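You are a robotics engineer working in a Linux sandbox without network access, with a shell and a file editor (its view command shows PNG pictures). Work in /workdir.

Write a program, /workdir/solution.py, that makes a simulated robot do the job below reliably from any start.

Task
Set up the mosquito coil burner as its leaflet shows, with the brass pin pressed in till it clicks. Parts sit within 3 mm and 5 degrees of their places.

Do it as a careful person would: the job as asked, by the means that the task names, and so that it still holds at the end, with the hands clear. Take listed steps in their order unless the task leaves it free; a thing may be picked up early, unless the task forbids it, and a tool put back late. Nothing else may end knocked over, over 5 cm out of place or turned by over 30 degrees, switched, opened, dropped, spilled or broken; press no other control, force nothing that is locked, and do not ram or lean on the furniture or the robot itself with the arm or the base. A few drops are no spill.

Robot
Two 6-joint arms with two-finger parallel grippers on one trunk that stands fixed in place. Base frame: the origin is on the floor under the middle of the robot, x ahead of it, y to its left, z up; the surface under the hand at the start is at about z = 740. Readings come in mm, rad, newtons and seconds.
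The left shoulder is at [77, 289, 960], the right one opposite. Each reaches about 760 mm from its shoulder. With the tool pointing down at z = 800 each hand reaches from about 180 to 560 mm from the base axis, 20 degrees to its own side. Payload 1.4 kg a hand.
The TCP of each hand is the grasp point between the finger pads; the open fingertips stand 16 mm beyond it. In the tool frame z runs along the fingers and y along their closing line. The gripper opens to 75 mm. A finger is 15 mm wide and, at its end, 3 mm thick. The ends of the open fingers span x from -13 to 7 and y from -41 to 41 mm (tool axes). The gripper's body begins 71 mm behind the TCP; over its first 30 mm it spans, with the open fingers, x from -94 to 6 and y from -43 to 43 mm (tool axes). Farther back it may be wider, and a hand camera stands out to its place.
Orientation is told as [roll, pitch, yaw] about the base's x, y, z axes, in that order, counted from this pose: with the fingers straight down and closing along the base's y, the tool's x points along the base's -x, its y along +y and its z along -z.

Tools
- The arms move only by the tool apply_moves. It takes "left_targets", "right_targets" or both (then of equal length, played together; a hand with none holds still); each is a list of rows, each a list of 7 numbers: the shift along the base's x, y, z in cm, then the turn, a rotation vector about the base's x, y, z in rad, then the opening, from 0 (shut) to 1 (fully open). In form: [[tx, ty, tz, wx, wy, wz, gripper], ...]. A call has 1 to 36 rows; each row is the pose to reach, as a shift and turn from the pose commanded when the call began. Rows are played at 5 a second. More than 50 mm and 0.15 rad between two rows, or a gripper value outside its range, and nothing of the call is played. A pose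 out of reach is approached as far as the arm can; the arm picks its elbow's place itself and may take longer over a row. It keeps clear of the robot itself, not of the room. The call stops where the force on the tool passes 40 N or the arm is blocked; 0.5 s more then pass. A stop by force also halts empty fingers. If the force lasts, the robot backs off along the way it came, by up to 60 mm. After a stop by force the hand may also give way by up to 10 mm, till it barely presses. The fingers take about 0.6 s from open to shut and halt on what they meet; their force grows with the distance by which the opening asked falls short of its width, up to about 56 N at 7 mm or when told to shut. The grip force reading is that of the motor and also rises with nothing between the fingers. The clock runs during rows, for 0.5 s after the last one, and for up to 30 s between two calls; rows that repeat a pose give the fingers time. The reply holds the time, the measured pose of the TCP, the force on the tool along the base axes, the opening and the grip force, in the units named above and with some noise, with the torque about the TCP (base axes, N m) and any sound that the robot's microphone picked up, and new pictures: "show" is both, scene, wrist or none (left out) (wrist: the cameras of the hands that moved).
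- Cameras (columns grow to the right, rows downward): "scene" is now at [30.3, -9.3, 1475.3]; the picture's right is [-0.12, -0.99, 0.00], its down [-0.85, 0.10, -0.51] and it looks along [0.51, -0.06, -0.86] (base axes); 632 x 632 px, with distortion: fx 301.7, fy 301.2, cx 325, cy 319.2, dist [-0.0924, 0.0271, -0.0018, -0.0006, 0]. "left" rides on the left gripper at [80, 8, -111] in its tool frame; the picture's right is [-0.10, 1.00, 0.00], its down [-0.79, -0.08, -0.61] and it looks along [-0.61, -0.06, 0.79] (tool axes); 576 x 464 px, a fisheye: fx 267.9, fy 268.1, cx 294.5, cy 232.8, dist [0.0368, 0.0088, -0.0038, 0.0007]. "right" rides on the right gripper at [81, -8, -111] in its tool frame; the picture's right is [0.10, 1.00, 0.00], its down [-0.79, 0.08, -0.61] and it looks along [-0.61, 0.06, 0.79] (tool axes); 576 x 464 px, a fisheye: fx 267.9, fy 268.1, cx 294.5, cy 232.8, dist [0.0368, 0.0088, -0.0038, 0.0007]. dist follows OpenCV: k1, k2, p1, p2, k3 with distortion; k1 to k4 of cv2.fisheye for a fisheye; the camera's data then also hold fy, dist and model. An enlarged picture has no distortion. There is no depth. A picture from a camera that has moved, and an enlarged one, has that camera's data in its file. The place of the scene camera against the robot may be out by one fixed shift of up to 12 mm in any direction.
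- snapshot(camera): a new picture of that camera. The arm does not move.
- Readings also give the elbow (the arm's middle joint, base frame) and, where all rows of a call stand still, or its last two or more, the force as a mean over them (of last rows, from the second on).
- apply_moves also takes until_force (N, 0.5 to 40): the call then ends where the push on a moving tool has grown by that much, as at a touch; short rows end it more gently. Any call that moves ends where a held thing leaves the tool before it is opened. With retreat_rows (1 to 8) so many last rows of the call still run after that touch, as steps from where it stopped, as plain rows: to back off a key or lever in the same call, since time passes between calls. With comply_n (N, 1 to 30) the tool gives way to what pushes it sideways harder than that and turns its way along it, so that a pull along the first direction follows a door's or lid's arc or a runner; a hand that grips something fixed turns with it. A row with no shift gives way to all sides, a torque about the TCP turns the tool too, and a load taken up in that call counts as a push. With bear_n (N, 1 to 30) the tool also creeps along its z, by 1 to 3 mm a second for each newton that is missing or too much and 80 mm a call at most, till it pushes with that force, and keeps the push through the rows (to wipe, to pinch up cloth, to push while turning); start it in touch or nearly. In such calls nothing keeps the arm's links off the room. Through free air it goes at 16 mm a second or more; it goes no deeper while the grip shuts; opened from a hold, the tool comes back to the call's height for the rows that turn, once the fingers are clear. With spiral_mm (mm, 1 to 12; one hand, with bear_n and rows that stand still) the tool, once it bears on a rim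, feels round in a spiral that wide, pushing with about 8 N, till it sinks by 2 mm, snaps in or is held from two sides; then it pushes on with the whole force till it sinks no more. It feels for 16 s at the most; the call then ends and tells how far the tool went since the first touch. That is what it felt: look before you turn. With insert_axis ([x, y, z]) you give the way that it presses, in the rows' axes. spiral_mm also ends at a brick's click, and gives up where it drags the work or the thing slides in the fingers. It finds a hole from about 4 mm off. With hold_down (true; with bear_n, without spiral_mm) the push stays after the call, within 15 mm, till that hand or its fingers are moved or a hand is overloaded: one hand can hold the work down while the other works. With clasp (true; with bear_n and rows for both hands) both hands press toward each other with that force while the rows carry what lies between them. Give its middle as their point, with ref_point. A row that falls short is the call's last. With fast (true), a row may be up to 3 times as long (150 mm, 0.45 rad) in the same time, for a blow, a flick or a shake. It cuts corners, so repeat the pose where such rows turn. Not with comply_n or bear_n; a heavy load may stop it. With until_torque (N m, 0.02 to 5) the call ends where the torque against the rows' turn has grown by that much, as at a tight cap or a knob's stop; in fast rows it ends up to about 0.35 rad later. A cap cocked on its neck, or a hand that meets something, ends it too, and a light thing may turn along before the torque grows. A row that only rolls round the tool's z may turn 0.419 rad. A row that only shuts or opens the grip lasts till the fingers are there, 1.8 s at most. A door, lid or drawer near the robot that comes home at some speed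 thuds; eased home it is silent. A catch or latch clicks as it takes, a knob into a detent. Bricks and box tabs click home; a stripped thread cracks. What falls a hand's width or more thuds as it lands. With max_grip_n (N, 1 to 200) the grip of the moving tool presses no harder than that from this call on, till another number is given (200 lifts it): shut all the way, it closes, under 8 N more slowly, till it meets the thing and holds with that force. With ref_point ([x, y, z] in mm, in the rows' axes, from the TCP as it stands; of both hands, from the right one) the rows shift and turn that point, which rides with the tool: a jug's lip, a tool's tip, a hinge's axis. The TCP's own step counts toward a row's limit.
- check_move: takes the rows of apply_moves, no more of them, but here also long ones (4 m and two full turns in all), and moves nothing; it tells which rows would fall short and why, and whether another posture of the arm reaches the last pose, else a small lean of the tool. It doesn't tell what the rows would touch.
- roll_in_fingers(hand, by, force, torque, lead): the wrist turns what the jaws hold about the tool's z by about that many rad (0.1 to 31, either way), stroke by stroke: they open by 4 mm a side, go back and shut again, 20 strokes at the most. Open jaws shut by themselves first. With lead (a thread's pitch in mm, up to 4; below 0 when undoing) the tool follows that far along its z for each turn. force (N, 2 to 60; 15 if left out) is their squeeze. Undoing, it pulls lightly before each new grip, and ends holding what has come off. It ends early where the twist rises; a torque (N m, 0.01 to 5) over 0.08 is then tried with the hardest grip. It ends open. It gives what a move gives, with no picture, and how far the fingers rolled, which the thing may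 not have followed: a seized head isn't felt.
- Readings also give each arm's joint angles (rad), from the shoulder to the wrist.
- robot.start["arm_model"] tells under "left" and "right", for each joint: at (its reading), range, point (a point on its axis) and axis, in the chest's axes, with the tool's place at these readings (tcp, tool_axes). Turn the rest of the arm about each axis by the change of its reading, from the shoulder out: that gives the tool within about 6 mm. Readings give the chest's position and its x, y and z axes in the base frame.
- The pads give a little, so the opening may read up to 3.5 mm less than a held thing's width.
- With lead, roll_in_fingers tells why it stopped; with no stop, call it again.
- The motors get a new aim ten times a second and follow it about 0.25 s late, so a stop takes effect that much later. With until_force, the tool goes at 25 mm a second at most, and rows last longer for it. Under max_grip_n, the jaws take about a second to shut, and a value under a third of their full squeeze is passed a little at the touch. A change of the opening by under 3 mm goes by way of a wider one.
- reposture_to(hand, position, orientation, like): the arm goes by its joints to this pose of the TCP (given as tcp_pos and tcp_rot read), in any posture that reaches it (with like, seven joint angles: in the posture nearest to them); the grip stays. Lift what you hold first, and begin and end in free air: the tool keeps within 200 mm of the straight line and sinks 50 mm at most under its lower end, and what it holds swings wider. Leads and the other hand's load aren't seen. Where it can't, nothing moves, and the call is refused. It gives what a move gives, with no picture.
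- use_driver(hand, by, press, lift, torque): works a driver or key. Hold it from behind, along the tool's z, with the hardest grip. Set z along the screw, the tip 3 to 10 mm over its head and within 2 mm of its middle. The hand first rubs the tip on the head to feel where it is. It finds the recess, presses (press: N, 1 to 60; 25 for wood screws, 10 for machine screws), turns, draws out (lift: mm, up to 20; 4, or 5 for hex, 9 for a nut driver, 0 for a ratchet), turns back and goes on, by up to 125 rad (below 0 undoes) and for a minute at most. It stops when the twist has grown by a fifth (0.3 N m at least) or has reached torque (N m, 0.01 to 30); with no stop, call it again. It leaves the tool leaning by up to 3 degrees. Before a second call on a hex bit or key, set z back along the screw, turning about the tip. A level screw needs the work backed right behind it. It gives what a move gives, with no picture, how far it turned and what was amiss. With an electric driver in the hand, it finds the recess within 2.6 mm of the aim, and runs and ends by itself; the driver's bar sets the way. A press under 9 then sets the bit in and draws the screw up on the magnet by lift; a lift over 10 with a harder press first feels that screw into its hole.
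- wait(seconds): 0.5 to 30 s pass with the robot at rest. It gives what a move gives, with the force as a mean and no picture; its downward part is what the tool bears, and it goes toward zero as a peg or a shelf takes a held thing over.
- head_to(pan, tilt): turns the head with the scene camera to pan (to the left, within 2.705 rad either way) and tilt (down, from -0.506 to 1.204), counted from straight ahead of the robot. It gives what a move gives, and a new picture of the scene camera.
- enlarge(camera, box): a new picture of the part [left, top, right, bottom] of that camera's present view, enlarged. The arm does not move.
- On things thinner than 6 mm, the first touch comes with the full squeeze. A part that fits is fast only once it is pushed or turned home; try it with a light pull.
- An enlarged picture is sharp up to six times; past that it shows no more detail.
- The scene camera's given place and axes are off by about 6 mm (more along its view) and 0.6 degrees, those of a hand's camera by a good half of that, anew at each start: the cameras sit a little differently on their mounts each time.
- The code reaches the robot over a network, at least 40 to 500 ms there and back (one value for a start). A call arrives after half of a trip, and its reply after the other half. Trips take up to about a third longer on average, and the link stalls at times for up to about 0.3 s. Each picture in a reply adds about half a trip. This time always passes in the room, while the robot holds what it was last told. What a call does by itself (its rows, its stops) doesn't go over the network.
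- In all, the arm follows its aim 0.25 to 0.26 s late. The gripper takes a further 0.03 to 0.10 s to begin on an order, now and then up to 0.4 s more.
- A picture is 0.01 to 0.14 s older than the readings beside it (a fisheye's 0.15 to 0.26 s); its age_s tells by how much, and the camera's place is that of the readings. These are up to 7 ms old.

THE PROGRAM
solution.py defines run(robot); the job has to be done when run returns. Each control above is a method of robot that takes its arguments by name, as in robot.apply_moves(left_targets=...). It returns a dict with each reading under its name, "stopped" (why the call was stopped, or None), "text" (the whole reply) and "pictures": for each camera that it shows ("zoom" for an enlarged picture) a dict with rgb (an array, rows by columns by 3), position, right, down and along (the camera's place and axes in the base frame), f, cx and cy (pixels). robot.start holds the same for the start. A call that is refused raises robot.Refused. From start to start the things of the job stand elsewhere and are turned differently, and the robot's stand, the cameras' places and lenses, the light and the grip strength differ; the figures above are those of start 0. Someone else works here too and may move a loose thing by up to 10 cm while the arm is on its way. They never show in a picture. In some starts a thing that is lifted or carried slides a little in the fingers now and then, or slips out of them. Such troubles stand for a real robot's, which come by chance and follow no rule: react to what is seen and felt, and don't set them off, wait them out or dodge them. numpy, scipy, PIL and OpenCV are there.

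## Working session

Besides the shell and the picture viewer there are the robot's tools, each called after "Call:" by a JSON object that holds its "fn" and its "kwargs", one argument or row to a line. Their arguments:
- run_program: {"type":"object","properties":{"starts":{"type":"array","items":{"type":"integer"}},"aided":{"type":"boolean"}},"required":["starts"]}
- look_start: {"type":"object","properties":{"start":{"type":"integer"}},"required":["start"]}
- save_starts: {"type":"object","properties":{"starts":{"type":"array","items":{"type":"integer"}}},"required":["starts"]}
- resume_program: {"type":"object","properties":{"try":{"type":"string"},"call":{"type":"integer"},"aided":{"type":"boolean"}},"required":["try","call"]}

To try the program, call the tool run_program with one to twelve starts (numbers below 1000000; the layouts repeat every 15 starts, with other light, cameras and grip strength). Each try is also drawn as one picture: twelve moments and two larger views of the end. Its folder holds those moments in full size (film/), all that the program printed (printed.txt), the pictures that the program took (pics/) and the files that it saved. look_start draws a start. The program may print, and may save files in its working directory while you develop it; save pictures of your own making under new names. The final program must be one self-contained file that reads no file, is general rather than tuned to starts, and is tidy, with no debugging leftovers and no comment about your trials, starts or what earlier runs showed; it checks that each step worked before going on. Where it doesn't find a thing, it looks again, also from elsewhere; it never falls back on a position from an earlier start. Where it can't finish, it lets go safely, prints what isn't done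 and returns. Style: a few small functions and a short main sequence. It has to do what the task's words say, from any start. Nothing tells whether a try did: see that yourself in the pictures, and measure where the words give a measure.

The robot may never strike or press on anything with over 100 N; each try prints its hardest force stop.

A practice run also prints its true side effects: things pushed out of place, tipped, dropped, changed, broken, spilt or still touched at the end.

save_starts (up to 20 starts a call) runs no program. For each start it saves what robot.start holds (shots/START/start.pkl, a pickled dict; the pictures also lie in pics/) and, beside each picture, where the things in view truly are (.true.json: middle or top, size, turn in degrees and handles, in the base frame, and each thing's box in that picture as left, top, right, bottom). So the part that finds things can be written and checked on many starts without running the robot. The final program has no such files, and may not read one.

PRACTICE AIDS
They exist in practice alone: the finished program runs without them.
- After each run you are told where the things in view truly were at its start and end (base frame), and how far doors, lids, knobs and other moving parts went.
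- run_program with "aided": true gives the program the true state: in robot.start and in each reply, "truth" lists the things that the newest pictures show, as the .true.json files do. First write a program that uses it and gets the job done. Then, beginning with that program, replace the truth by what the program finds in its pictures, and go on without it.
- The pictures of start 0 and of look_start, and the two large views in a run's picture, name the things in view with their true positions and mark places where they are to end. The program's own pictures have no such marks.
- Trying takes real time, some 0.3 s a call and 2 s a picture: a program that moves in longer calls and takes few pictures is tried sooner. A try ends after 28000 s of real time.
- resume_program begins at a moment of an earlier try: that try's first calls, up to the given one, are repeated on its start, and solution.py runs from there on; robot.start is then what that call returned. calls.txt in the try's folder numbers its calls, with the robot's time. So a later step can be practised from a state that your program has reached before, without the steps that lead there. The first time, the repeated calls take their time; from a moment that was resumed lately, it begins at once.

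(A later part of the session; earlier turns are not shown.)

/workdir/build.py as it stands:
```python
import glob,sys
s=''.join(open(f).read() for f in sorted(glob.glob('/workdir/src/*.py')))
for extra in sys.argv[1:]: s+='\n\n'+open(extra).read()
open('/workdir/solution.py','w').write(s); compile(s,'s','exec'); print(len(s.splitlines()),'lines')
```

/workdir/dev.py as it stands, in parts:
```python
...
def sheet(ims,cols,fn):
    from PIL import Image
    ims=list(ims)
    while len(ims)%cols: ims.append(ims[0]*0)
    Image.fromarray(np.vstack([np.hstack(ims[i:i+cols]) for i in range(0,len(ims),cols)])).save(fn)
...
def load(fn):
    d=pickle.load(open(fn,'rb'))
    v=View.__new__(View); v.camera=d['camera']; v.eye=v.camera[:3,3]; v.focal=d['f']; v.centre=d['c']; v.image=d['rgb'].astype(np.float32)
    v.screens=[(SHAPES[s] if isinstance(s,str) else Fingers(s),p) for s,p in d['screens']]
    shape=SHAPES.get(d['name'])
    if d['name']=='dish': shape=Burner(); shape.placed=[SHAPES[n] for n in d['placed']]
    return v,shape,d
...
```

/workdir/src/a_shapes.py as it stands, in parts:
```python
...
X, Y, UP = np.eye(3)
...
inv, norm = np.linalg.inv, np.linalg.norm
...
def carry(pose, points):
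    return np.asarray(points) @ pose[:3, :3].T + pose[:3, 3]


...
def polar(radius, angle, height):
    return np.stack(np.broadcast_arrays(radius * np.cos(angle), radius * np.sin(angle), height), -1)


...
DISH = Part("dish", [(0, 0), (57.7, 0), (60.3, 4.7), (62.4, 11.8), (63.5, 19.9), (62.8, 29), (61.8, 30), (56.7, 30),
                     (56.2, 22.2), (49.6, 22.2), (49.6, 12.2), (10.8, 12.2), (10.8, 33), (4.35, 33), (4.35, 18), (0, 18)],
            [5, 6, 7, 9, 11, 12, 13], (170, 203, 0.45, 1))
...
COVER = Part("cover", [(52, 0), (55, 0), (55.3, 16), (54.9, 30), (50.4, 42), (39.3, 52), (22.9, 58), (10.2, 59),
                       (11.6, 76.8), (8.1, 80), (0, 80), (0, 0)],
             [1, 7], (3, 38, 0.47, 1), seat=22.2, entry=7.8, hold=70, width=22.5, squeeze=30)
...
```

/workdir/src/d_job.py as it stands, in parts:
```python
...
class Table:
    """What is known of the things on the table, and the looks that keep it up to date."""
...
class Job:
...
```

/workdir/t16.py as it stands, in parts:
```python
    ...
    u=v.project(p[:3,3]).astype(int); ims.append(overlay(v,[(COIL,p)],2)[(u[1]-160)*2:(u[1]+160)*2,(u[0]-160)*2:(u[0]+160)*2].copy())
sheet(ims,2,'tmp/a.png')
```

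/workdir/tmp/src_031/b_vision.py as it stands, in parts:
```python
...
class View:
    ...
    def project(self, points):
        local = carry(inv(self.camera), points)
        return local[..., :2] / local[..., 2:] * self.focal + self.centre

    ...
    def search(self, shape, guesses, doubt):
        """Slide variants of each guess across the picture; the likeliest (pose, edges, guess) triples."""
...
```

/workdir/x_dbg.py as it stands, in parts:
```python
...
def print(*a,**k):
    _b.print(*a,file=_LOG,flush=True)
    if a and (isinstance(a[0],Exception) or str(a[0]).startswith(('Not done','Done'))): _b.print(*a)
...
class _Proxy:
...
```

```bash
cd /workdir; for s in 34 35 36 38 40 41 42 44; do echo "== $s"; grep -h "CHECK\|HEARD\|^FIT\|heard" runs/034_start$s/log.txt | sed 's/  */ /g' | cut -c1-110 | tr '\n' '|'; echo; done
```

```text
== 34
FIT ash pan after call 4| CHECK [ 0.48 -0.26 0.15] 0.2 0.78|FIT pin after call 51| !! call 89 apply_moves heard snap stopped None| push 14 F [ 0.3 0.4 10.8] gap 24.5 t 163.8 HEARD snap| CHECK [ 0.02 -0.15 -1.26] 0.8 0.78|FIT coil after call 98| CHECK [ 0.84 0.11 -0.24] 0.2 0.88|FIT cover after call 139| CHECK [-0.06 -0.43 -1.57] 1.9 0.66|
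== 35
FIT ash pan after call 4| CHECK [ 0.02 -0.47 0.21] 0.1 0.77|FIT pin after call 53| !! call 93 apply_moves heard snap stopped None| push 14 F [-1.7 -0.7 11.1] gap 24.5 t 169.5 HEARD snap| CHECK [-0.78 -0.85 -0.44] 1.8 0.77|FIT coil after call 102|FIT coil after call 233| CHECK [ 0.62 -0.09 0.07] 0.2 0.86|FIT cover after call 275| CHECK [ 1.17 -0.09 -0.99] 1.3 0.61|
== 36
FIT ash pan after call 4| CHECK [ 0.44 -0.33 0.09] 0.2 0.77|FIT pin after call 51| !! call 99 apply_moves heard snap stopped None| push 14 F [ 0.1 1.1 11.7] gap 24.6 t 208.6 HEARD snap| CHECK [-0.14 -0.24 -0.77] 1.0 0.84|FIT coil after call 108| CHECK [-0.17 -0.45 -0.2 ] 0.3 0.87|FIT cover after call 162| CHECK [ 0.05 0.82 -0.79] 1.1 0.45|
== 38
FIT ash pan after call 4| CHECK [0.61 0.47 0.16] 0.1 0.75|FIT pin after call 46| !! call 83 apply_moves heard snap stopped None| push 14 F [ 0.2 0.7 10.5] gap 24.8 t 152.5 HEARD snap| CHECK [-0.13 0.1 -0.34] 0.0 0.88|FIT coil after call 92| CHECK [-1.2 -0.38 0.79] 0.3 0.87|FIT cover after call 146| CHECK [ 0.45 -0.23 -1.41] 1.5 0.62|
== 40
FIT ash pan after call 4| CHECK [0.54 0.37 0.31] 0.3 0.77|FIT pin after call 52| !! call 92 apply_moves heard snap stopped None| push 14 F [-0.1 0.5 12. ] gap 24.9 t 168.5 HEARD snap| CHECK [ 0.17 0.24 -1.4 ] 0.7 0.8|FIT coil after call 101| CHECK [-0.19 0.69 -0.02] 0.3 0.87|FIT cover after call 144| !! call 162 apply_moves heard None stopped stopped in row 7 (right hand): the held thing left the tool; the c|FIT cover after call 165| CHECK [-0.15 -0.39 -1.68] 2.4 0.64|
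== 41
FIT ash pan after call 4| !! call 26 apply_moves heard None stopped stopped in row 8 (left hand): the held thing left the tool; the com|FIT ash pan after call 29|FIT ash pan after call 45| CHECK [-0.11 0.08 0.27] 0.2 0.73|FIT pin after call 91| !! call 132 apply_moves heard snap stopped None| push 14 F [-0.5 0.5 12.9] gap 24.4 t 269.1 HEARD snap| CHECK [-0.01 -0.03 -0.82] 0.6 0.81|FIT coil after call 141| CHECK [-0.71 -0.51 2.16] 0.1 0.86|FIT cover after call 235| !! call 255 apply_moves heard None stopped stopped in row 8 (left hand): the held thing left the tool; the co|FIT cover after call 258| CHECK [ 0.28 -0.3 -1.82] 0.8 0.54|
== 42
FIT ash pan after call 4| CHECK [ 0.61 -0.29 0.16] 0.1 0.8|FIT pin after call 75| !! call 140 apply_moves heard snap stopped None| push 14 F [-0.3 -0.2 13.7] gap 24.8 t 323.6 HEARD snap| CHECK [ 0.11 0.03 -0.67] 0.5 0.87|FIT coil after call 149| CHECK [-0.33 0.26 -0.4 ] 0.4 0.87|FIT cover after call 197| CHECK [ 1.33 -0.02 -2.6 ] 1.1 0.58|
== 44
FIT ash pan after call 4| CHECK [ 0.41 -0.26 0.24] 0.2 0.79|FIT pin after call 52| !! call 91 apply_moves heard snap stopped None| push 14 F [-2.7 0.4 14.1] gap 24.6 t 186.3 HEARD snap| CHECK [-0.19 0.18 -0.46] 0.1 0.9|FIT coil after call 100| CHECK [ 0.79 -0.25 -0.37] 0.3 0.86|FIT cover after call 146| CHECK [ 2.63 2.14 -1.5 ] 1.3 0.5|
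```

```bash
cd /workdir; awk '/FIT coil/{p=1} p' runs/034_start35/log.txt | grep -v glide | head -60 | cut -c1-150
```

```text
FIT coil after call 102
survey []
      #62 dish 0.40 at [837.2 -33.  736.3] lean 1.6 moved [19.2 -3.  -9.7] 0.3s
      #63 dish 0.88 at [452.3 -29.8 740.2] lean 0.1 moved [14.3  0.2 -5.8] 0.2s
      #64 coil 0.94 at [ 561.9 -257.8  774. ] lean 0.2 moved [-12.1   2.2  14.2] 0.4s
      #65 cover 0.84 at [640.   23.9 732.3] lean 1.2 moved [ 6.   1.9 10. ] 0.1s
  plan right fits True at [ 562. -258.  774.] lean 0 tilt 20 q [0.06 0.88 1.35 0.56 1.6  0.17]
      #66 coil 0.91 at [ 559.4 -258.1  774.8] lean 0.6 moved [-2.5 -0.3  0.8] 3.1s
  plan right fits True at [ 562. -258.  774.] lean 0 tilt 20 q [0.06 0.88 1.35 0.57 1.6  0.17]
      #67 coil 0.87 at [ 560.9 -258.8  775.1] lean 0.1 moved [-1.  -1.   1.1] 0.7s
pick ['right', 'coil']
    settle [ 558.4 -256.   815.9] miss [0.3 1.8 1.2] F [-0.7 -0.7 -0.6] gap 70.6 t 207.1
      #68 coil 0.88 at [ 562.  -257.3  774.5] lean 0.3 moved [0.1 0.5 0.5] 0.2s
    settle [ 558.3 -256.2  797.9] miss [-0.   0.2 -0.6] F [ 1.2 -0.3 -0.1] gap 70.6 t 211.5
      #69 coil 0.88 at [ 562.  -258.4  773.8] lean 0.1 moved [ 0.1 -0.6 -0.2] 0.2s
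    settle [ 558.3 -256.2  785.9] miss [-0.6  0.2  0.5] F [-1.1  0.3  0.5] gap 70.6 t 216.0
      #70 coil 0.88 at [ 561.7 -257.7  774.1] lean 0.1 moved [-0.2  0.1  0.1] 0.2s
    grip (0, 20) force 16.6 F [ 0.2 -1.  -0.4] gap 51.1 t 219.2
lift ['right']
    settle [ 557.9 -256.1  804.4] miss [ 0.7 -0.4 -0.8] F [ 0.1  0.  -1.3] gap 51.1 t 224.6
      #71 coil 0.86 at [ 562.3 -256.3  791.4] lean 0.2 moved [-0.3  1.9  0.2] 0.1s
insert ['right', 'coil']
hover ['right', 'coil']
      #72 coil 0.86 at [453.5 -30.  829.7] lean 3.8 moved [ 0.5  0.3 -3.7] 0.1s
      #73 dish 0.85 at [455.  -27.4 737.5] lean 0.4 moved [ 2.7  2.4 -2.5] 1.6s
  OFF [-1.22 -2.06 39.65] lean 4.1 held [ 0.36 -0.13 14.04] bend [ 2.   0.5 -0.5] [ 5. 16.  1.]
    settle [447.9 -32.7 840.1] miss [-0.6 -1.6 -0.7] F [-0.6 -0.6 -0.2] gap 50.8 t 236.5
      #74 coil 0.86 at [451.7 -31.6 823.9] lean 0.2 moved [-0.1 -0.1  0.1] 0.1s
      #75 dish 0.81 at [452.6 -30.4 740.2] lean 0.2 moved [ 0.2 -0.6  0.2] 0.2s
  OFF [-1.15 -1.14 31.15] lean 0.2 held [ 0.42 -0.15 13.96] bend [ 2.1  0.4 -0.6] [ 4. 17.  1.]
    settle [448.  -32.6 826.1] miss [0.3 0.4 0.4] F [ 0.1  0.3 -0.3] gap 50.8 t 241.0
      #76 coil 0.86 at [452.3 -29.7 808.6] lean 2.9 moved [-0.4 -0.3 -2.4] 0.1s
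      #77 dish 0.82 at [452.2 -29.8 739.7] lean 0.1 moved [-0.1  0.1 -0.3] 0.2s
  OFF [ 0.06  0.17 16.29] lean 2.9 held [ 1.72 -0.2  16.01] bend [ 2.1  0.4 -0.6] [ 4. 17.  1.]
    settle [447.6 -32.8 816.2] miss [3.8 1.1 6.1] F [-0.8  0.1  0.5] gap 50.8 t 247.7
      #78 coil 0.86 at [456.6 -28.3 804.7] lean 1.3 moved [ 0.2  0.2 -0.1] 0.1s
      #79 dish 0.82 at [452.2 -29.6 740. ] lean 0.2 moved [-0.1  0.3 -0. ] 0.2s
  OFF [ 4.2   1.19 12.12] lean 1.5 held [ 1.58 -0.16 16.24] bend [ 2.2  0.3 -0.6] [ 4. 17.  1.]
lift ['right']
    settle [451.3 -32.  840.3] miss [ 0.1 -1.1  0.3] F [-0.7 -0.6  0.7] gap 50.8 t 254.3
      #80 coil 0.86 at [456.6 -29.8 823.1] lean 1.5 moved [-0.  -0.1  0. ] 0.1s
hover ['right', 'coil']
      #81 coil 0.86 at [452.2 -31.8 831.8] lean 0.5 moved [-0.1 -0.1  0.1] 0.1s
      #82 dish 0.86 at [452.1 -28.9 740.2] lean 0.1 moved [-0.2  0.9  0.2] 1.9s
  OFF [ 0.19 -2.72 39.05] lean 0.6 held [ 1.67 -0.21 16.08] bend [ 2.2  0.4 -0.6] [ 4. 16.  1.]
    settle [447.6 -32.9 842.3] miss [-0.5 -0.4  0.3] F [ 0.1  0.2 -0.1] gap 50.8 t 264.1
      #83 coil 0.87 at [451.9 -30.1 824.8] lean 0.1 moved [ 0.1  0.1 -0.1] 0.1s
      #84 dish 0.81 at [452.7 -30.6 739.8] lean 0.1 moved [ 0.4 -0.7 -0.2] 0.2s
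  OFF [-0.89  0.41 32.37] lean 0.1 held [ 1.59 -0.2  16.22] bend [ 2.2  0.4 -0.6] [ 4. 17.  1.]
    settle [447.5 -32.9 828.3] miss [-0.8 -0.4  0.1] F [-0.8 -0.1  0.6] gap 50.8 t 268.7
      #85 coil 0.87 at [451.4 -30.4 810.8] lean 0.1 moved [-0.2 -0.1  0.1] 0.1s
      #86 dish 0.81 at [452.  -30.  740.3] lean 0.1 moved [-0.3 -0.2  0.3] 0.2s
  OFF [-0.72 -0.53 17.83] lean 0.1 held [ 1.71 -0.22 16.03] bend [ 2.1  0.3 -0.6] [ 4. 17.  0.]
    settle [447.6 -32.8 816.2] miss [3.1 3.1 5.9] F [1.  0.3 0.1] gap 50.8 t 275.6
      #87 coil 0.86 at [455.6 -26.7 804.8] lean 1.2 moved [-0.2 -0.1  0.2] 0.1s
      #88 dish 0.82 at [452.1 -29.4 739.8] lean 0.0 moved [-0.2  0.4 -0.2] 0.2s
  OFF [ 3.48  2.65 12.37] lean 1.2 held [ 1.84 -0.24 15.78] bend [ 2.1  0.3 -0.6] [ 4. 16.  0.]
lift ['right']
    settle [451.  -30.2 840.3] miss [1.5 1.  0.7] F [-0.5 -1.  -0.5] gap 50.8 t 282.1
      #89 coil 0.87 at [457.3 -26.2 823.8] lean 1.6 moved [-0.1 -0.   0.1] 0.1s
```

```bash
cd /workdir; for s in 41 36 38; do ./lg $s | awk '/FIT coil/{p=1} /FIT cover/{p=0} p' | grep -v "^ settle" | cut -c1-120; done
```

```text
FIT coil after call 141
survey []
 plan right fits True at [439. -206. 773.] lean 0 tilt 10 q [0.29 0.61 1.81 0.56 1.48 -0.32]
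 plan right fits True at [439. -206. 773.] lean 0 tilt 10 q [0.3 0.61 1.81 0.55 1.5 -0.32]
pick ['right', 'coil']
 grip (0, 20) force 16.1 F [-0.2 -0.7 0.6] gap 50.8 t 325.6
lift ['right']
insert ['right', 'coil']
hover ['right', 'coil']
 OFF [3.62 -2.37 47.23] lean 1.0 held [-0.21 -0.25 11.77] bend [1.4 0.9 -1. ] [16. -10. -1.]
 OFF [0.12 -0.71 30.88] lean 0.4 held [-0.25 -0.2 11.78] bend [1.4 0.6 -1. ] [14. -10. -2.]
 OFF [-0.81 -0.96 18.16] lean 0.3 held [-0.09 -0.26 11.58] bend [1.4 0.5 -1. ] [14. -10. -2.]
 OFF [0.85 -0.01 19.12] lean 0.4 held [0.15 -0.28 11.23] bend [1.4 0.5 -1. ] [14. -11. -2.]
 OFF [2.51 1.16 12.38] lean 0.7 held [-0.06 -0.27 11.54] bend [1.5 0.5 -1. ] [14. -10. -1.]
lift ['right']
hover ['right', 'coil']
 OFF [1.29 -0.16 36.68] lean 0.6 held [-0.11 -0.26 11.62] bend [1.4 0.9 -1. ] [16. -10. -2.]
 OFF [0.04 0.46 31.28] lean 0.4 held [-0.13 -0.25 11.64] bend [1.4 0.5 -1. ] [14. -11. -2.]
 OFF [-0.41 -0.07 17.38] lean 0.1 held [-0.04 -0.27 11.51] bend [1.4 0.6 -1. ] [15. -10. -2.]
 OFF [2.3 1.23 12.33] lean 0.9 held [-0.12 -0.26 11.64] bend [1.5 0.5 -1. ] [14. -10. -2.]
lift ['right']
hover ['right', 'coil']
 OFF [-0.4 -1.14 37.94] lean 1.0 held [-0.08 -0.26 11.57] bend [1.5 0.9 -1. ] [16. -10. -2.]
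 OFF [-0.78 0.97 33. ] lean 0.5 held [-0.04 -0.26 11.51] bend [1.4 0.5 -1. ] [14. -11. -2.]
 OFF [0.43 -0.15 20.43] lean 0.1 held [0.1 -0.27 11.31] bend [1.4 0.5 -1. ] [15. -11. -2.]
 OFF [1.82 0.6 12.5 ] lean 0.5 held [0.06 -0.28 11.35] bend [1.4 0.5 -1. ] [15. -12. -1.]
lift ['right']
hover ['right', 'coil']
 OFF [-1.34 -0.09 36.26] lean 1.0 held [-0.11 -0.26 11.61] bend [1.4 0.9 -1. ] [16. -10. -1.]
 OFF [0.06 1.1 32.18] lean 0.7 held [-0.09 -0.25 11.58] bend [1.4 0.5 -1. ] [14. -10. -2.]
 OFF [0.55 -1.42 19.8 ] lean 0.2 held [0.03 -0.27 11.42] bend [1.3 0.5 -1. ] [15. -12. -2.]
 OFF [-0.91 0.71 16.1 ] lean 0.2 held [0.03 -0.27 11.41] bend [1.4 0.6 -1. ] [14. -10. -2.]
 OFF [-0.48 -0.56 6.37] lean 0.2 held [0.1 -0.27 11.29] bend [1.4 0.7 -1. ] [15. -11. -2.]
 OFF [-0.57 -0.46 1.86] lean 2.1 held [1.11 -0.23 14.86] bend [1.4 0.6 -1. ] [15. -11. -1.]
release ['right']
 grip (70.5,) force 0.1 F [-0.8 -0.7 0.1] gap 70.4 t 464.3
check ['right', 'coil']
 CHECK [-0.71 -0.51 2.16] 0.1 0.86
clear []
FIT coil after call 108
survey []
 plan right fits True at [490. -49. 774.] lean 0 tilt 25 q [0.57 0.81 1.48 0.41 1.77 0.39]
 plan right fits True at [490. -49. 774.] lean 0 tilt 25 q [0.57 0.8 1.48 0.4 1.76 0.4 ]
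pick ['right', 'coil']
 grip (0, 20) force 16.2 F [-0.2 0.4 0. ] gap 52.7 t 285.4
lift ['right']
insert ['right', 'coil']
hover ['right', 'coil']
 OFF [-0.64 1.9 39.33] lean 1.0 held [-0.46 0.01 11.05] bend [0.3 3.1 -0.2] [1. -5. -5.]
 OFF [-0.73 0.42 31.32] lean 0.3 held [-0.43 0.01 11.02] bend [0.2 3. -0.1] [1. -5. -5.]
 OFF [1.01 2.47 18.92] lean 0.3 held [-0.44 0.03 11. ] bend [0.2 3. -0.1] [0. -4. -5.]
 OFF [-0.35 -2.09 14.75] lean 0.3 held [-0.4 0.01 10.99] bend [0.1 3.1 -0.1] [1. -5. -5.]
 OFF [1.34 0.07 20.7 ] lean 0.5 held [-0.26 0.01 10.75] bend [0.2 3. -0.1] [1. -5. -5.]
 OFF [-0.87 -0.31 5.58] lean 0.3 held [-0.27 0.01 10.77] bend [0.2 3. -0.1] [1. -4. -4.]
 OFF [-0.08 -0.31 0.13] lean 0.1 held [-0.45 0.04 11.03] bend [0.2 3. -0.1] [1. -5. -4.]
release ['right']
 grip (70.5,) force 0.0 F [0.5 0. 0.4] gap 70.7 t 339.0
check ['right', 'coil']
 CHECK [-0.17 -0.45 -0.2 ] 0.3 0.87
clear []
FIT coil after call 92
survey []
 plan right fits True at [468. -141. 777.] lean 0 tilt 25 q [0.42 0.64 1.78 0.36 1.83 0.59]
 plan right fits True at [468. -141. 777.] lean 0 tilt 20 q [0.4 0.66 1.74 0.43 1.76 0.59]
pick ['right', 'coil']
 grip (0, 20) force 16.0 F [0.3 0.7 1.3] gap 51.0 t 210.0
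lift ['right']
insert ['right', 'coil']
hover ['right', 'coil']
 OFF [2.37 -3.19 41.99] lean 0.0 held [-1.22 -0.21 10.86] bend [1.3 0.8 -0.6] [9. 4. -1.]
 OFF [-0.74 -1.46 32.49] lean 0.2 held [-1.28 -0.21 10.97] bend [1.3 0.7 -0.6] [9. 4. -1.]
 OFF [0.05 1.19 16.29] lean 0.1 held [-1.23 -0.21 10.88] bend [1.3 0.8 -0.6] [8. 5. -1.]
 OFF [1.58 1.03 19.67] lean 0.3 held [-1.27 -0.21 10.94] bend [1.3 0.8 -0.6] [8. 5. -1.]
 OFF [-0.33 -2.03 17.2 ] lean 0.3 held [-1.32 -0.21 11.02] bend [1.3 0.8 -0.6] [9. 4. -1.]
 OFF [-1.18 -0.11 17.85] lean 0.2 held [-1.23 -0.21 10.88] bend [1.3 0.8 -0.6] [8. 5. -1.]
 OFF [-0.39 -0.78 5.04] lean 0.2 held [-1.26 -0.21 10.93] bend [1.3 0.9 -0.6] [9. 4. -1.]
 OFF [-0.96 -0.12 0.38] lean 0.2 held [-1.13 -0.22 10.74] bend [1.3 0.8 -0.6] [8. 4. -1.]
release ['right']
 grip (70.5,) force 0.1 F [-1.6 -1.7 -0.2] gap 71.1 t 257.3
check ['right', 'coil']
 CHECK [-1.2 -0.38 0.79] 0.3 0.87
clear []
```

```bash
cd /workdir; cat > t21.py <<'E'
from dev import *
import sys
ims=[]
for fn in sys.argv[1:]:
    v,shape,d=load(fn); pose=d['pose']
    c=v.project(carry(pose,UP*5)); sc=v.focal/norm(carry(pose,UP*5)-v.eye); h=int(14*sc); k=480/(2*h)
    M=np.array([[k,0,240-k*c[0]],[0,k,240-k*c[1]]])
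    im=cv2.warpAffine(np.clip(v.image,0,255).astype(np.uint8),M,(480,480),flags=cv2.INTER_CUBIC); im=(255*(im/255.)**.6).astype(np.uint8)
    def dots(P,col):
        for u in v.project(P): cv2.circle(im,tuple((((u-c)*k+240)*16).round().astype(int)),16,col,-1,cv2.LINE_AA,4)
    dots(carry(pose,polar(2.75,np.arange(24)*np.pi/12,5)),(255,0,255))
    for s,p in v.screens:
        if s is DISH: dots(carry(p,[(0,0,21.5+z) for z in (43,38.7,32)]),(255,0,0))
    cv2.putText(im,fn[-22:],(4,16),0,.5,(255,255,255),1); ims.append(im)
sheet(ims,3,'tmp/a.png')
E
d=runs/034_start35; grep -n "coil 0" $d/log.txt | tail -12; python3 t21.py $d/v076.pkl $d/v078.pkl $d/v085.pkl $d/v087.pkl $d/v070.pkl $d/v083.pkl
```

```text
334:      #134 coil 0.92 at [302.8 106.1 740.5] lean 0.5 moved [-1.1  1.4  0.5] 2.7s
337:      #135 coil 0.87 at [303.8 104.2 740.7] lean 0.1 moved [-0.1 -0.5  0.7] 0.6s
340:      #136 coil 0.88 at [304.6 104.4 740.7] lean 0.2 moved [ 0.7 -0.3  0.7] 0.2s
342:      #137 coil 0.89 at [304.1 104.2 740.2] lean 0.1 moved [ 0.3 -0.5  0.2] 0.1s
344:      #138 coil 0.88 at [304.1 105.2 739.6] lean 0.2 moved [ 0.3  0.5 -0.4] 0.2s
348:      #139 coil 0.87 at [300.3 102.7 756.8] lean 0.4 moved [-1.5 -0.   0.5] 0.1s
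353:      #140 coil 0.84 at [456.  -24.6 836.6] lean 0.7 moved [ 2.8  2.2 -1.7] 0.1s
357:      #142 coil 0.84 at [452.9 -28.8 825.1] lean 0.2 moved [ 0.1  0.  -0.1] 0.1s
361:      #144 coil 0.84 at [451.1 -29.1 810.7] lean 0.3 moved [-0. -0.  0.] 0.1s
365:      #146 coil 0.85 at [452.3 -30.4 797.7] lean 0.0 moved [-0. -0.  0.] 0.1s
369:      #148 coil 0.86 at [453.  -29.5 792.8] lean 0.1 moved [-0. -0.  0.] 0.1s
377:      #151 coil 0.86 at [453.  -29.9 792.7] lean 0.2 moved [ 0.6 -0.1  0.1] 0.2s
```

View /workdir/tmp/a.png

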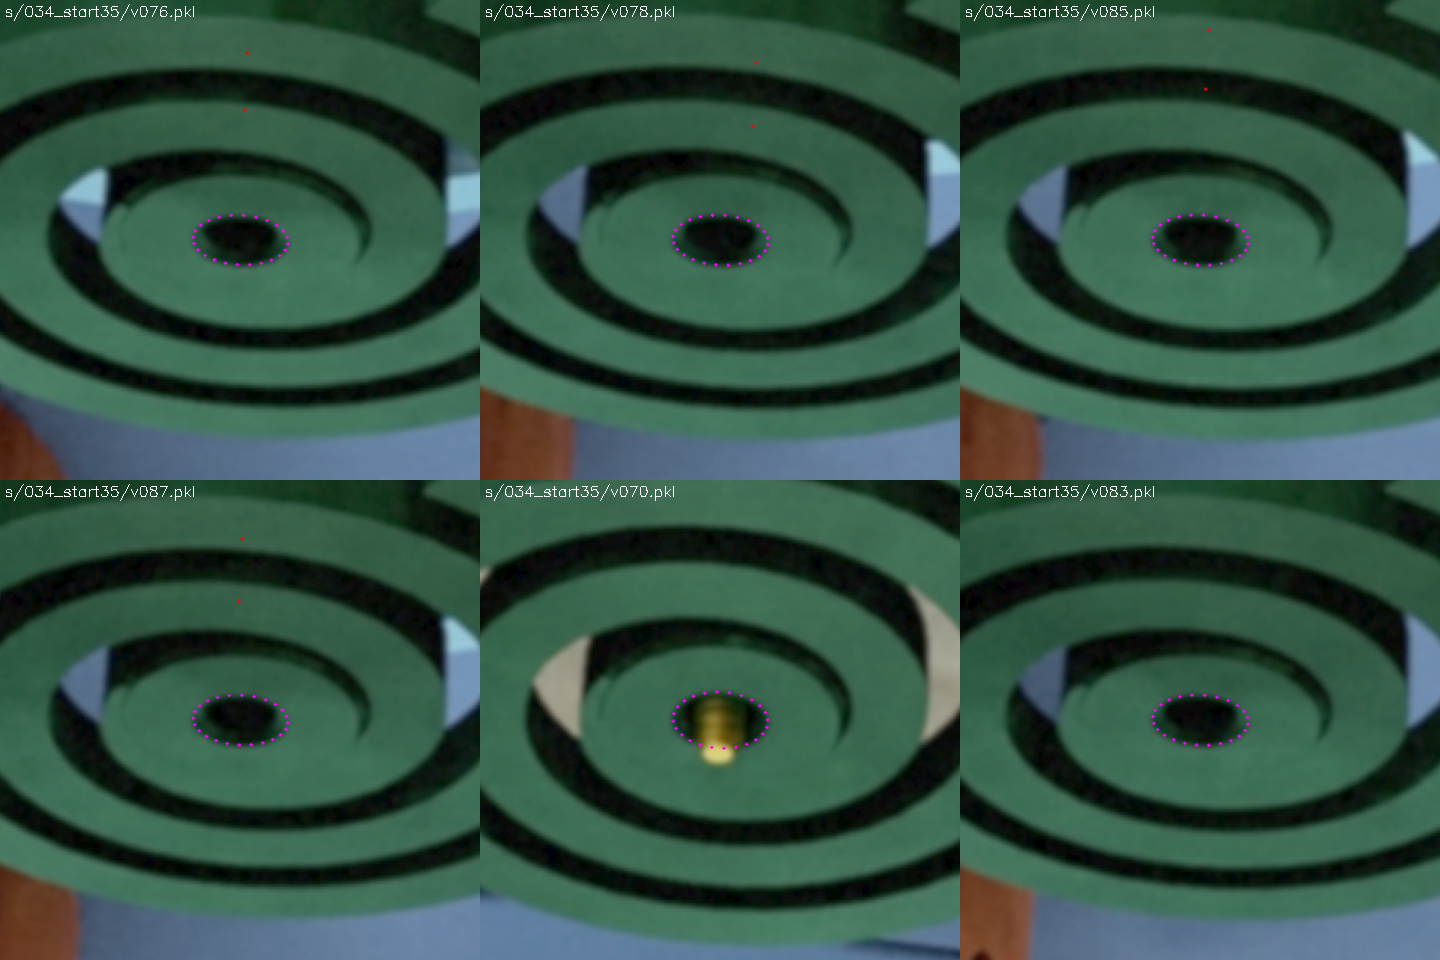

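```bash
cd /workdir; cat > t22.py <<'E'
import glob,re,numpy as np,sys
np.set_printoptions(precision=1,suppress=True)
num=lambda s:np.array([float(x) for x in s.split()])
want=sys.argv[1]; entry={'coil':12,'pin':11.5,'ash':21,'cover':7.8}[want]
for f in sorted(glob.glob('runs/0[2-9][0-9]_start*/log.txt')):
    if int(f[5:8])<int(sys.argv[2]): continue
    part=None;prev=None;goal=None;last=None
    for l in open(f):
        if l.startswith('FIT'): part=l.split()[1]; prev=None
        if part!=want: continue
        m=re.search(r'plan (\w+) .* tilt (-?\d+)',l)
        if m: side=1 if m[1]=='left' else -1; tilt=int(m[2])
        m=re.search(r'settle \[(.*?)\] miss \[(.*?)\]',l)
        if m: last=goal; goal=num(m[1]); miss=num(m[2])
        m=re.search(r'OFF \[(.*?)\] lean (\S+) held \[(.*?)\]',l)
        if m:
            off=num(m[1])
            if prev is not None and last is not None and 9<last[2]-goal[2]<13 and prev[2]<entry+10.5 and goal[2]<last[2]:
                r=goal[:2]-(60,300*side); r/=np.linalg.norm(r); B=np.array([r,[-r[1],r[0]]])
                print(f[5:-8],side,tilt,'before',B@prev[:2],round(prev[2]-entry,1),'after',B@off[:2],round(off[2]-entry,1),'held',num(m[3]),'FAIL' if off[2]>entry-2 else '')
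            prev=off
E
python3 t22.py coil 26
```

```text
026_start15 -1 10 before [-0.5  0. ] 9.0 after [-1.2 -1. ] -6.5 held [-0.4 -0.  12.1] 
026_start16 -1 10 before [-0.3 -0.6] 4.0 after [-0.6 -0.3] -7.3 held [0.5 0.1 8.6] 
026_start17 -1 25 before [-0.8  0.4] 5.8 after [-0.6  0.4] -5.8 held [-0.2  0.  10.7] 
028_start19 -1 30 before [-0.3 -0.1] 4.9 after [0.2 0. ] -7.2 held [ 0.5 -0.1  9.6] 
028_start20 -1 15 before [ 0.1 -0.8] 6.1 after [-0.7  0.2] -6.4 held [-1.7 -0.   9.1] 
028_start21 -1 20 before [ 0.6 -0.4] 7.0 after [-0.7  0.5] -6.4 held [-0.4  0.4 11.2] 
028_start22 -1 20 before [-0.7 -0.1] 6.3 after [ 3.7 -1.3] -1.9 held [ 1.3 -0.1  9.2] FAIL
028_start23 -1 15 before [0.  0.1] 5.8 after [ 2.8 -2.3] -2.0 held [-1.8  0.1 10.6] FAIL
028_start23 -1 15 before [-0.9  0.2] 5.4 after [ 3.8 -0. ] -0.7 held [-1.4  0.   9.9] FAIL
028_start23 -1 15 before [-0.5  0.6] 4.4 after [4.2 0.3] -0.9 held [-1.7  0.  10.3] FAIL
028_start23 -1 15 before [0.  0.1] 6.8 after [ 3.3 -0.4] -0.8 held [-1.6  0.  10.1] FAIL
028_start23 -1 15 before [0.6 0. ] 4.7 after [-0.3  0.5] -6.2 held [-1.6  0.   9.9] 
028_start24 -1 20 before [0.7 0.7] 5.6 after [-0.8 -0.4] -5.0 held [0.4 0.  9.1] 
031_start25 -1 25 before [ 0.4 -0.8] 6.6 after [-1.1 -0.6] -6.1 held [-0.2  0.4  9.6] 
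031_start27 -1 35 before [-0.6 -0.3] 3.6 after [-0.5  0.6] -6.1 held [ 1.1  0.  11.4] 
031_start29 -1 35 before [-0.6 -0.6] 4.9 after [0.9 0.6] -4.3 held [-1.2  0.1 10.9] 
031_start37 -1 40 before [-1.1 -0.3] 4.1 after [ 0.3 -0.4] -5.6 held [-0.5 -0.  15.4] 
031_start43 -1 20 before [0.4 0.5] 7.3 after [ 3.5 -0.8] 0.1 held [ 0.6 -0.1 10.7] FAIL
031_start43 -1 20 before [0.3 0.2] 9.0 after [-1.  0.] -8.0 held [ 0.8 -0.1 10.5] 
032_start30 -1 36 before [-0.8 -0.4] 5.3 after [-2.2 -0.6] -6.9 held [-0.9 -0.1  7.9] 
032_start31 -1 20 before [-0.6  0. ] 3.4 after [-0.4 -0.2] -5.4 held [-2.  -0.1 15.8] 
032_start32 -1 15 before [-0.3  0. ] 5.5 after [-0.5 -0.4] -5.8 held [ 2.8 -0.  16.4] 
032_start33 -1 10 before [1.1 0. ] 6.3 after [ 3.3 -1.3] -1.2 held [ 2.4  0.1 13.6] FAIL
032_start33 -1 10 before [0.4 0.4] 5.2 after [ 0.4 -0.1] -6.0 held [ 2.1  0.1 14.1] 
034_start34 -1 35 before [ 0.1 -0.7] 6.4 after [ 0.2 -0.9] -5.6 held [-1.   0.1 11.4] 
034_start35 -1 20 before [0.1 0.1] 4.3 after [ 4.1 -1.4] 0.1 held [ 1.6 -0.2 16.2] FAIL
034_start35 -1 20 before [-0.9 -0. ] 5.8 after [4.4 0.2] 0.4 held [ 1.8 -0.2 15.8] FAIL
034_start35 -1 20 before [-0.3  0.3] 5.9 after [4.5 0.2] 0.3 held [ 1.8 -0.2 15.9] FAIL
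034_start35 -1 20 before [ 0.3 -0.4] 6.7 after [ 4.  -0.6] 0.1 held [ 1.6 -0.2 16.1] FAIL
034_start35 -1 20 before [-0.2  0.5] 4.9 after [ 3.5 -1.5] 0.3 held [ 1.8 -0.2 15.8] FAIL
034_start35 -1 20 before [0.9 0.2] 7.7 after [4.3 0.4] 0.2 held [ 2.6 -0.2 17.3] FAIL
034_start35 -1 10 before [-0.4  0.7] 5.9 after [-0.4 -0.2] -6.5 held [-2.   0.1 16.1] 
034_start36 -1 25 before [ 0.9 -1. ] 8.7 after [-0.8  0.5] -6.4 held [-0.3  0.  10.8] 
034_start38 -1 20 before [-0.9  0.7] 5.9 after [-0.8 -0.3] -7.0 held [-1.3 -0.2 10.9] 
034_start40 -1 25 before [ 0.6 -0.1] 6.8 after [-0.5 -0.6] -6.5 held [-1.8 -0.2  9.5] 
034_start41 -1 10 before [ 0.7 -0.5] 7.1 after [ 2.7 -0.5] 0.4 held [-0.1 -0.3 11.5] FAIL
034_start41 -1 10 before [-0.4  0.2] 5.4 after [ 2.6 -0.3] 0.3 held [-0.1 -0.3 11.6] FAIL
034_start41 -1 10 before [ 0.3 -0.4] 8.4 after [ 1.8 -0.6] 0.5 held [ 0.1 -0.3 11.3] FAIL
034_start41 -1 10 before [-0.3  1.1] 4.1 after [-0.7 -0.2] -5.6 held [ 0.1 -0.3 11.3] 
034_start42 -1 30 before [ 0.5 -0.4] 5.3 after [0.2 0.9] -5.8 held [ 1.9  0.  14.9] 
034_start44 -1 35 before [-0.9  0.6] 5.2 after [ 0.4 -0.8] -5.6 held [-1.8  0.2 11.2] 
```

```bash
cd /workdir; python3 - <<'E'
import json,glob
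f=glob.glob('shots/5/pics/*scene*.true.json')[0]; d=json.load(open(f)); print(json.dumps(d)[:900])
E
cat > x_tru.py <<'E'
# ---- development: truth at each sight
_TR={}
_ga=_Proxy.__getattr__
def _ga2(s,k):
    g=_ga(s,k)
    def h(*a,**kw):
        r=g(*a,**kw)
        for t in r.get('truth') or []: _TR[t['name']]=t
        return r
    return h
_Proxy.__getattr__=_ga2
_sight=Table.sight
def _sight2(self,arm,*a):
    r=_sight(self,arm,*a)
    N={'ash pan':'ash pan','pin':'coil pin','coil':'mosquito coil','cover':'burner cover'}
    try:
        c=np.array(_TR[N[arm.load.name]]['centre']);d=np.array(_TR['burner dish']['centre']);p=np.array(_TR['coil pin']['centre'])
        print('  TRUE',c-d-UP*(arm.load.seat+arm.load.height/2-16.5),'pin',p-d)
    except KeyError as e: print('  TRUE ?',e)
    return r
Table.sight=_sight2
_fit3=Job.fit
def _fit4(self,part):
    if part is COVER: raise SystemError('stop')
    return _fit3(self,part)
Job.fit=_fit4
E
python3 build.py x_dbg.py x_tru.py; cp runs/034_start35/state102.pkl tmp/resume.pkl
```

```text
{"time_s": 0.0, "things": [{"name": "burner dish", "centre": [447.0, -42.0, 756.0], "size": [126.0, 126.0, 33.0], "yaw": 33.0, "tilt": 0, "foot_top_z": [740.0, 773.0], "box": [314, 301, 357, 341]}, {"name": "ash pan", "centre": [599.0, 226.0, 750.0], "size": [94.0, 94.0, 20.0], "yaw": 70.0, "tilt": 0, "foot_top_z": [740.0, 760.0], "handles": [[599.0, 226.0, 753.0]], "box": [237, 271, 252, 294]}, {"name": "mosquito coil", "centre": [556.0, -270.0, 778.0], "size": [54.0, 51.0, 5.0], "yaw": -106.0, "tilt": 0, "foot_top_z": [776.0, 781.0], "box": [405, 279, 415, 293]}, {"name": "burner cover", "centre": [630.0, 11.0, 780.0], "size": [110.0, 110.0, 80.0], "yaw": 95.0, "tilt": 0, "foot_top_z": [740.0, 820.0], "handles": [[630.0, 11.0, 811.0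]], "box": [303, 256, 335, 289]}, {"name": "coil pin", "centre": [299.0, -199.0, 761.0], "size": [26.0, 26.0, 43.0], "yaw": -167.0, "tilt": 0, "foot_top_z":
1078 lines
```

Call:
{"fn": "resume_program", "kwargs": {
  "try": "034_start35",
  "call": 102,
  "aided": true
}}

```text
start 35: the program ran to its end; ended at 308 s after 65 calls; force stops 0; side effects: none; picture: runs/035_start35/film.png
truly, at the start (base frame, mm): burner dish middle [447.0, -42.0, 756.0], turned 33.0 degrees; ash pan middle [599.0, 226.0, 750.0], turned 70.0 degrees; mosquito coil middle [556.0, -270.0, 778.0], turned -106.0 degrees; burner cover middle [630.0, 11.0, 780.0], turned 95.0 degrees; coil pin middle [299.0, -199.0, 761.0], turned -167.0 degrees; coil rest middle [522.0, -260.0, 761.0], turned -106.0 degrees; new drag disc middle [470.0, -530.0, 744.0], turned -90.0 degrees; reel spool middle [610.0, -505.0, 765.0], turned -90.0 degrees
truly, at the end (base frame, mm): burner dish middle [447.0, -42.0, 756.0], turned 33.0 degrees; ash pan middle [447.0, -43.0, 762.0], turned 32.0 degrees; mosquito coil middle [448.0, -42.0, 795.0], turned -72.0 degrees; burner cover middle [630.0, 11.0, 780.0], turned 95.0 degrees; coil pin middle [447.0, -42.0, 782.0], turned -156.0 degrees; new drag disc middle [470.0, -530.0, 744.0], turned -90.0 degrees
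Traceback (most recent call last):
  File "solution.py", line 1049, in run
    try: _run(_Proxy(robot))
         ~~~~^^^^^^^^^^^^^^^
  File "solution.py", line 954, in run
    job.fit(job.table.loose[0])
    ~~~~~~~^^^^^^^^^^^^^^^^^^^^
  File "solution.py", line 1076, in _fit4
    if part is COVER: raise SystemError('stop')
                      ^^^^^^^^^^^^^^^^^^^^^^^^^
SystemError: stop
```

```bash
cd /workdir; ./lg 35 035 | cut -c1-130
```

```text
/workdir/runs/035_start35
clear []
FIT coil after call 102
survey []
 plan right fits True at [562. -258. 774.] lean 0 tilt 20 q [0.06 0.88 1.35 0.56 1.6 0.17]
 plan right fits True at [562. -258. 774.] lean 0 tilt 20 q [0.06 0.88 1.35 0.57 1.6 0.17]
pick ['right', 'coil']
 settle [558.4 -256.1 815.9] miss [-0.9 1.2 0.4] F [-0.2 -0.2 0.7] gap 70.6 t 208.8
 settle [558.3 -256.3 797.9] miss [0.1 0.6 0.6] F [0.4 0.6 -0.5] gap 70.6 t 213.3
 settle [558.2 -256.4 785.9] miss [0.1 -0.2 -1.2] F [-0.4 0.5 0. ] gap 70.6 t 218.1
 grip (0, 20) force 16.3 F [-0.7 0.8 0.5] gap 52.2 t 221.2
lift ['right']
 settle [558. -257.1 803.3] miss [0.6 -0.6 0.3] F [-0.7 -0.5 -0.3] gap 52.2 t 226.3
insert ['right', 'coil']
hover ['right', 'coil']
 OFF [2.16 0.09 46.34] lean 1.4 held [-1.82 -0.07 13.09] bend [2. 0.4 -0.6] [4. 17. 1.]
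 TRUE [3. 0. 46.4] pin [0. 0. 27.]
 settle [446.9 -33.4 838.6] miss [0.3 -0.8 -0.1] F [-1.3 -1.1 0.5] gap 50.8 t 240.0
 OFF [0.22 -1.58 29.32] lean 3.3 held [-0.98 -0.09 15.12] bend [2. 0.4 -0.6] [4. 16. 0.]
 TRUE [1. -1. 29.4] pin [0. 0. 27.]
 settle [446.3 -33.8 826.4] miss [-0.4 -0.6 0.8] F [-0.8 -1.6 0.3] gap 50.8 t 244.6
 OFF [-0.61 -0.9 19.2 ] lean 0.1 held [-0.83 -0.09 14.82] bend [2.1 0.3 -0.6] [4. 16. 1.]
 TRUE [1. 0. 19.4] pin [0. 0. 27.]
 settle [446.5 -33.7 826.2] miss [0.2 -0. 0.7] F [0.3 0.1 0.4] gap 50.8 t 248.8
 OFF [-0.01 0.41 18.75] lean 0.1 held [-0.79 -0.09 14.76] bend [2.1 0.3 -0.6] [4. 17. 1.]
 TRUE [1. 1. 18.4] pin [0. 0. 27.]
 settle [446.6 -33.6 814.2] miss [3.6 2.8 5.4] F [1.1 -0.6 1.8] gap 50.8 t 255.9
 OFF [4.77 2.63 11.56] lean 1.1 held [-1.01 -0.07 15.08] bend [2.1 0.3 -0.6] [5. 16. 1.]
 TRUE [6. 3. 11.4] pin [0. 0. 26.]
lift ['right']
 settle [450.8 -31.4 837.8] miss [0.6 0.1 0.4] F [0.9 0.4 0.2] gap 50.8 t 262.3
hover ['right', 'coil']
 OFF [-2.25 -0.09 36.15] lean 0.9 held [-1.11 -0.05 15.23] bend [2.1 0.4 -0.6] [4. 17. 1.]
 TRUE [-1. 0. 36.4] pin [0. 0. 26.]
 settle [446.2 -34. 840.5] miss [-0.7 0.2 -0.5] F [0.6 0.3 0.5] gap 50.8 t 270.9
 OFF [-0.85 0.18 31.54] lean 0.1 held [-0.97 -0.07 15.03] bend [2.2 0.3 -0.6] [4. 17. 0.]
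 TRUE [0. 1. 31.4] pin [0. 0. 26.]
 settle [446.4 -33.8 826.3] miss [1.4 0.7 1.7] F [1.6 0.7 0.4] gap 50.8 t 275.4
 OFF [1.42 0.71 19.74] lean 0.3 held [-1.06 -0.06 15.16] bend [2.1 0.4 -0.6] [4. 17. 1.]
 TRUE [2. 1. 20.4] pin [0. 0. 26.]
 settle [446.3 -33.9 826.4] miss [-0.4 0.1 -0.9] F [1.1 0.5 -0.5] gap 50.8 t 279.7
 OFF [0.35 -1.03 17.05] lean 0.1 held [-1.07 -0.06 15.18] bend [2.1 0.3 -0.6] [4. 16. 0.]
 TRUE [1. -1. 17.4] pin [0. 0. 26.]
 settle [446.3 -33.9 814.4] miss [-0.2 -0.7 -0.6] F [1.3 0.7 -0.2] gap 50.8 t 286.7
 OFF [-0.7 -0.17 5.44] lean 0.1 held [-1.03 -0.06 15.11] bend [2.1 0.4 -0.6] [4. 17. 1.]
 TRUE [0. 0. 5.4] pin [0. 0. 27.]
 settle [446.3 -33.9 807.4] miss [-0.1 -0.4 1.2] F [-0.2 -0.8 0. ] gap 50.8 t 291.9
 OFF [0.06 -0.24 0.49] lean 0.2 held [-1.04 -0.05 15.11] bend [2.2 0.3 -0.6] [4. 17. 1.]
 TRUE [1. 0. 0.4] pin [0. 0. 26.]
release ['right']
 grip (70.5,) force 0.1 F [-0.9 -0.2 -0.3] gap 70.6 t 294.3
 settle [446.2 -33.9 838.9] miss [0.8 0.4 0.2] F [-0.8 0.6 -0.8] gap 70.6 t 299.9
check ['right', 'coil']
 CHECK [-0.09 -0.38 0.91] 0.3 0.88
clear []
Traceback (most recent call last):
 File "solution.py", line 1049, in run
 try: _run(_Proxy(robot))
 ~~~~^^^^^^^^^^^^^^^
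 File "solution.py", line 954, in run
 job.fit(job.table.loose[0])
 ~~~~~~~^^^^^^^^^^^^^^^^^^^^
 File "solution.py", line 1076, in _fit4
 if part is COVER: raise SystemError('stop')
 ^^^^^^^^^^^^^^^^^^^^^^^^^
SystemError: stop
```

```bash
cd /workdir; python3 t22.py pin 28; echo; python3 t22.py ash 28 | grep -c . ; python3 t22.py ash 28 | grep FAIL; echo; python3 t22.py cover 28 | grep -c .;  python3 t22.py cover 28 | grep FAIL
```

```text
028_start19 -1 10 before [ 0.1 -1. ] 6.8 after [-0. -0.] -3.4 held [ 0.9 -0.1  9.2] 
028_start20 -1 10 before [1.1 0.3] 6.6 after [ 0.  -0.1] -3.9 held [-0.7 -0.1  9.2] 
028_start21 -1 20 before [ 0.5 -0.9] 5.4 after [-0.1 -0. ] -4.0 held [ 1.8  0.4 10.4] 
028_start22 1 15 before [ 0.6 -0.1] 6.0 after [-0.3 -0.1] -4.3 held [0.1 0.2 9.1] 
028_start23 1 30 before [-0.4 -0.2] 6.6 after [-0.4 -0. ] -4.0 held [-0.4  0.1  9.4] 
028_start24 1 50 before [ 1.9 -1.2] 7.6 after [5.7 1.6] 0.0 held [ 0.  -0.   9.4] FAIL
028_start24 1 50 before [ 1.2 -0.1] 5.4 after [-0.5  0.2] -4.4 held [ 0.3 -0.   9. ] 
031_start25 -1 15 before [ 0.4 -0.6] 6.6 after [-0.2  0.1] -4.7 held [-0.1  0.4  8.7] 
031_start27 -1 60 before [-0.4  0.7] 4.5 after [0.3 0.1] -3.7 held [-0.3 -0.   8. ] 
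031_start29 1 45 before [-0.7 -0.3] 5.2 after [-0.5  0. ] -4.1 held [ 1.9 -0.1 10.6] 
031_start37 1 30 before [-0.4  0.8] 5.4 after [-0.5  0. ] -4.6 held [-1.   0.1 10. ] 
031_start43 -1 30 before [ 0.2 -1. ] 5.4 after [-0.2  0.2] -2.4 held [-1.   0.1  8.8] 
032_start30 1 50 before [0.3 0.5] 5.6 after [ 2.1 -0.2] -0.0 held [ 0.3 -0.5  8.9] FAIL
032_start30 1 50 before [0.4 0.6] 5.0 after [-1.   0.1] -2.5 held [ 0.6 -0.4  8.7] 
032_start31 1 -34 before [ 0.3 -0.5] 5.8 after [-0.2 -0.3] -5.8 held [ 1.5 -0.4  9.1] 
032_start32 1 20 before [0.1 0.1] 7.1 after [-0.3 -0. ] -4.2 held [ 2.5 -0.  10.5] 
032_start33 1 22 before [ 1.2 -0.1] 7.2 after [-0.1 -0. ] -4.4 held [ 0.3  0.2 10.2] 
034_start34 -1 10 before [-0.2 -0.5] 4.8 after [ 0.2 -0. ] -4.0 held [ 1.   0.  10.8] 
034_start35 -1 15 before [-0.4  0.2] 4.9 after [-0.3 -0.1] -3.3 held [ 0.7 -0.1  9.3] 
034_start36 -1 25 before [ 0.1 -0.1] 5.7 after [-0.1  0. ] -4.6 held [ 0.6 -0.1 10.7] 
034_start38 1 35 before [0.1 0.3] 5.6 after [-0.3  0.1] -4.1 held [0.5 0.1 9.8] 
034_start40 -1 15 before [-0.4 -0.1] 6.5 after [-0.3 -0.2] -3.6 held [-0.7 -0.2  9. ] 
034_start41 -1 30 before [0.5 0.1] 6.4 after [ 0.1 -0. ] -3.8 held [ 0.9 -0.3 11.5] 
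034_start42 -1 35 before [-1.1 -0.1] 5.6 after [ 4.7 -0.5] 0.1 held [ 0.1 -0.1 10.7] FAIL
034_start42 -1 35 before [ 0.7 -0.5] 8.0 after [-0.3  0. ] -4.9 held [ 0.1 -0.1 10.8] 
034_start44 1 45 before [0.8 0.5] 7.4 after [-0.7 -0. ] -6.1 held [ 0.7  0.  10.2] 

27
028_start23 1 10 before [-0.2 -0.2] 4.3 after [3.9 0.1] 0.1 held [0.6 0.1 9.9] FAIL
032_start33 1 25 before [-0.5 -0. ] 5.1 after [4.1 1.1] 0.1 held [-0.4  0.2  9.8] FAIL
034_start42 -1 45 before [1.6 1.5] 5.9 after [ 3.1 -0.4] 0.1 held [ 0.6 -0.1 10.9] FAIL

24
```

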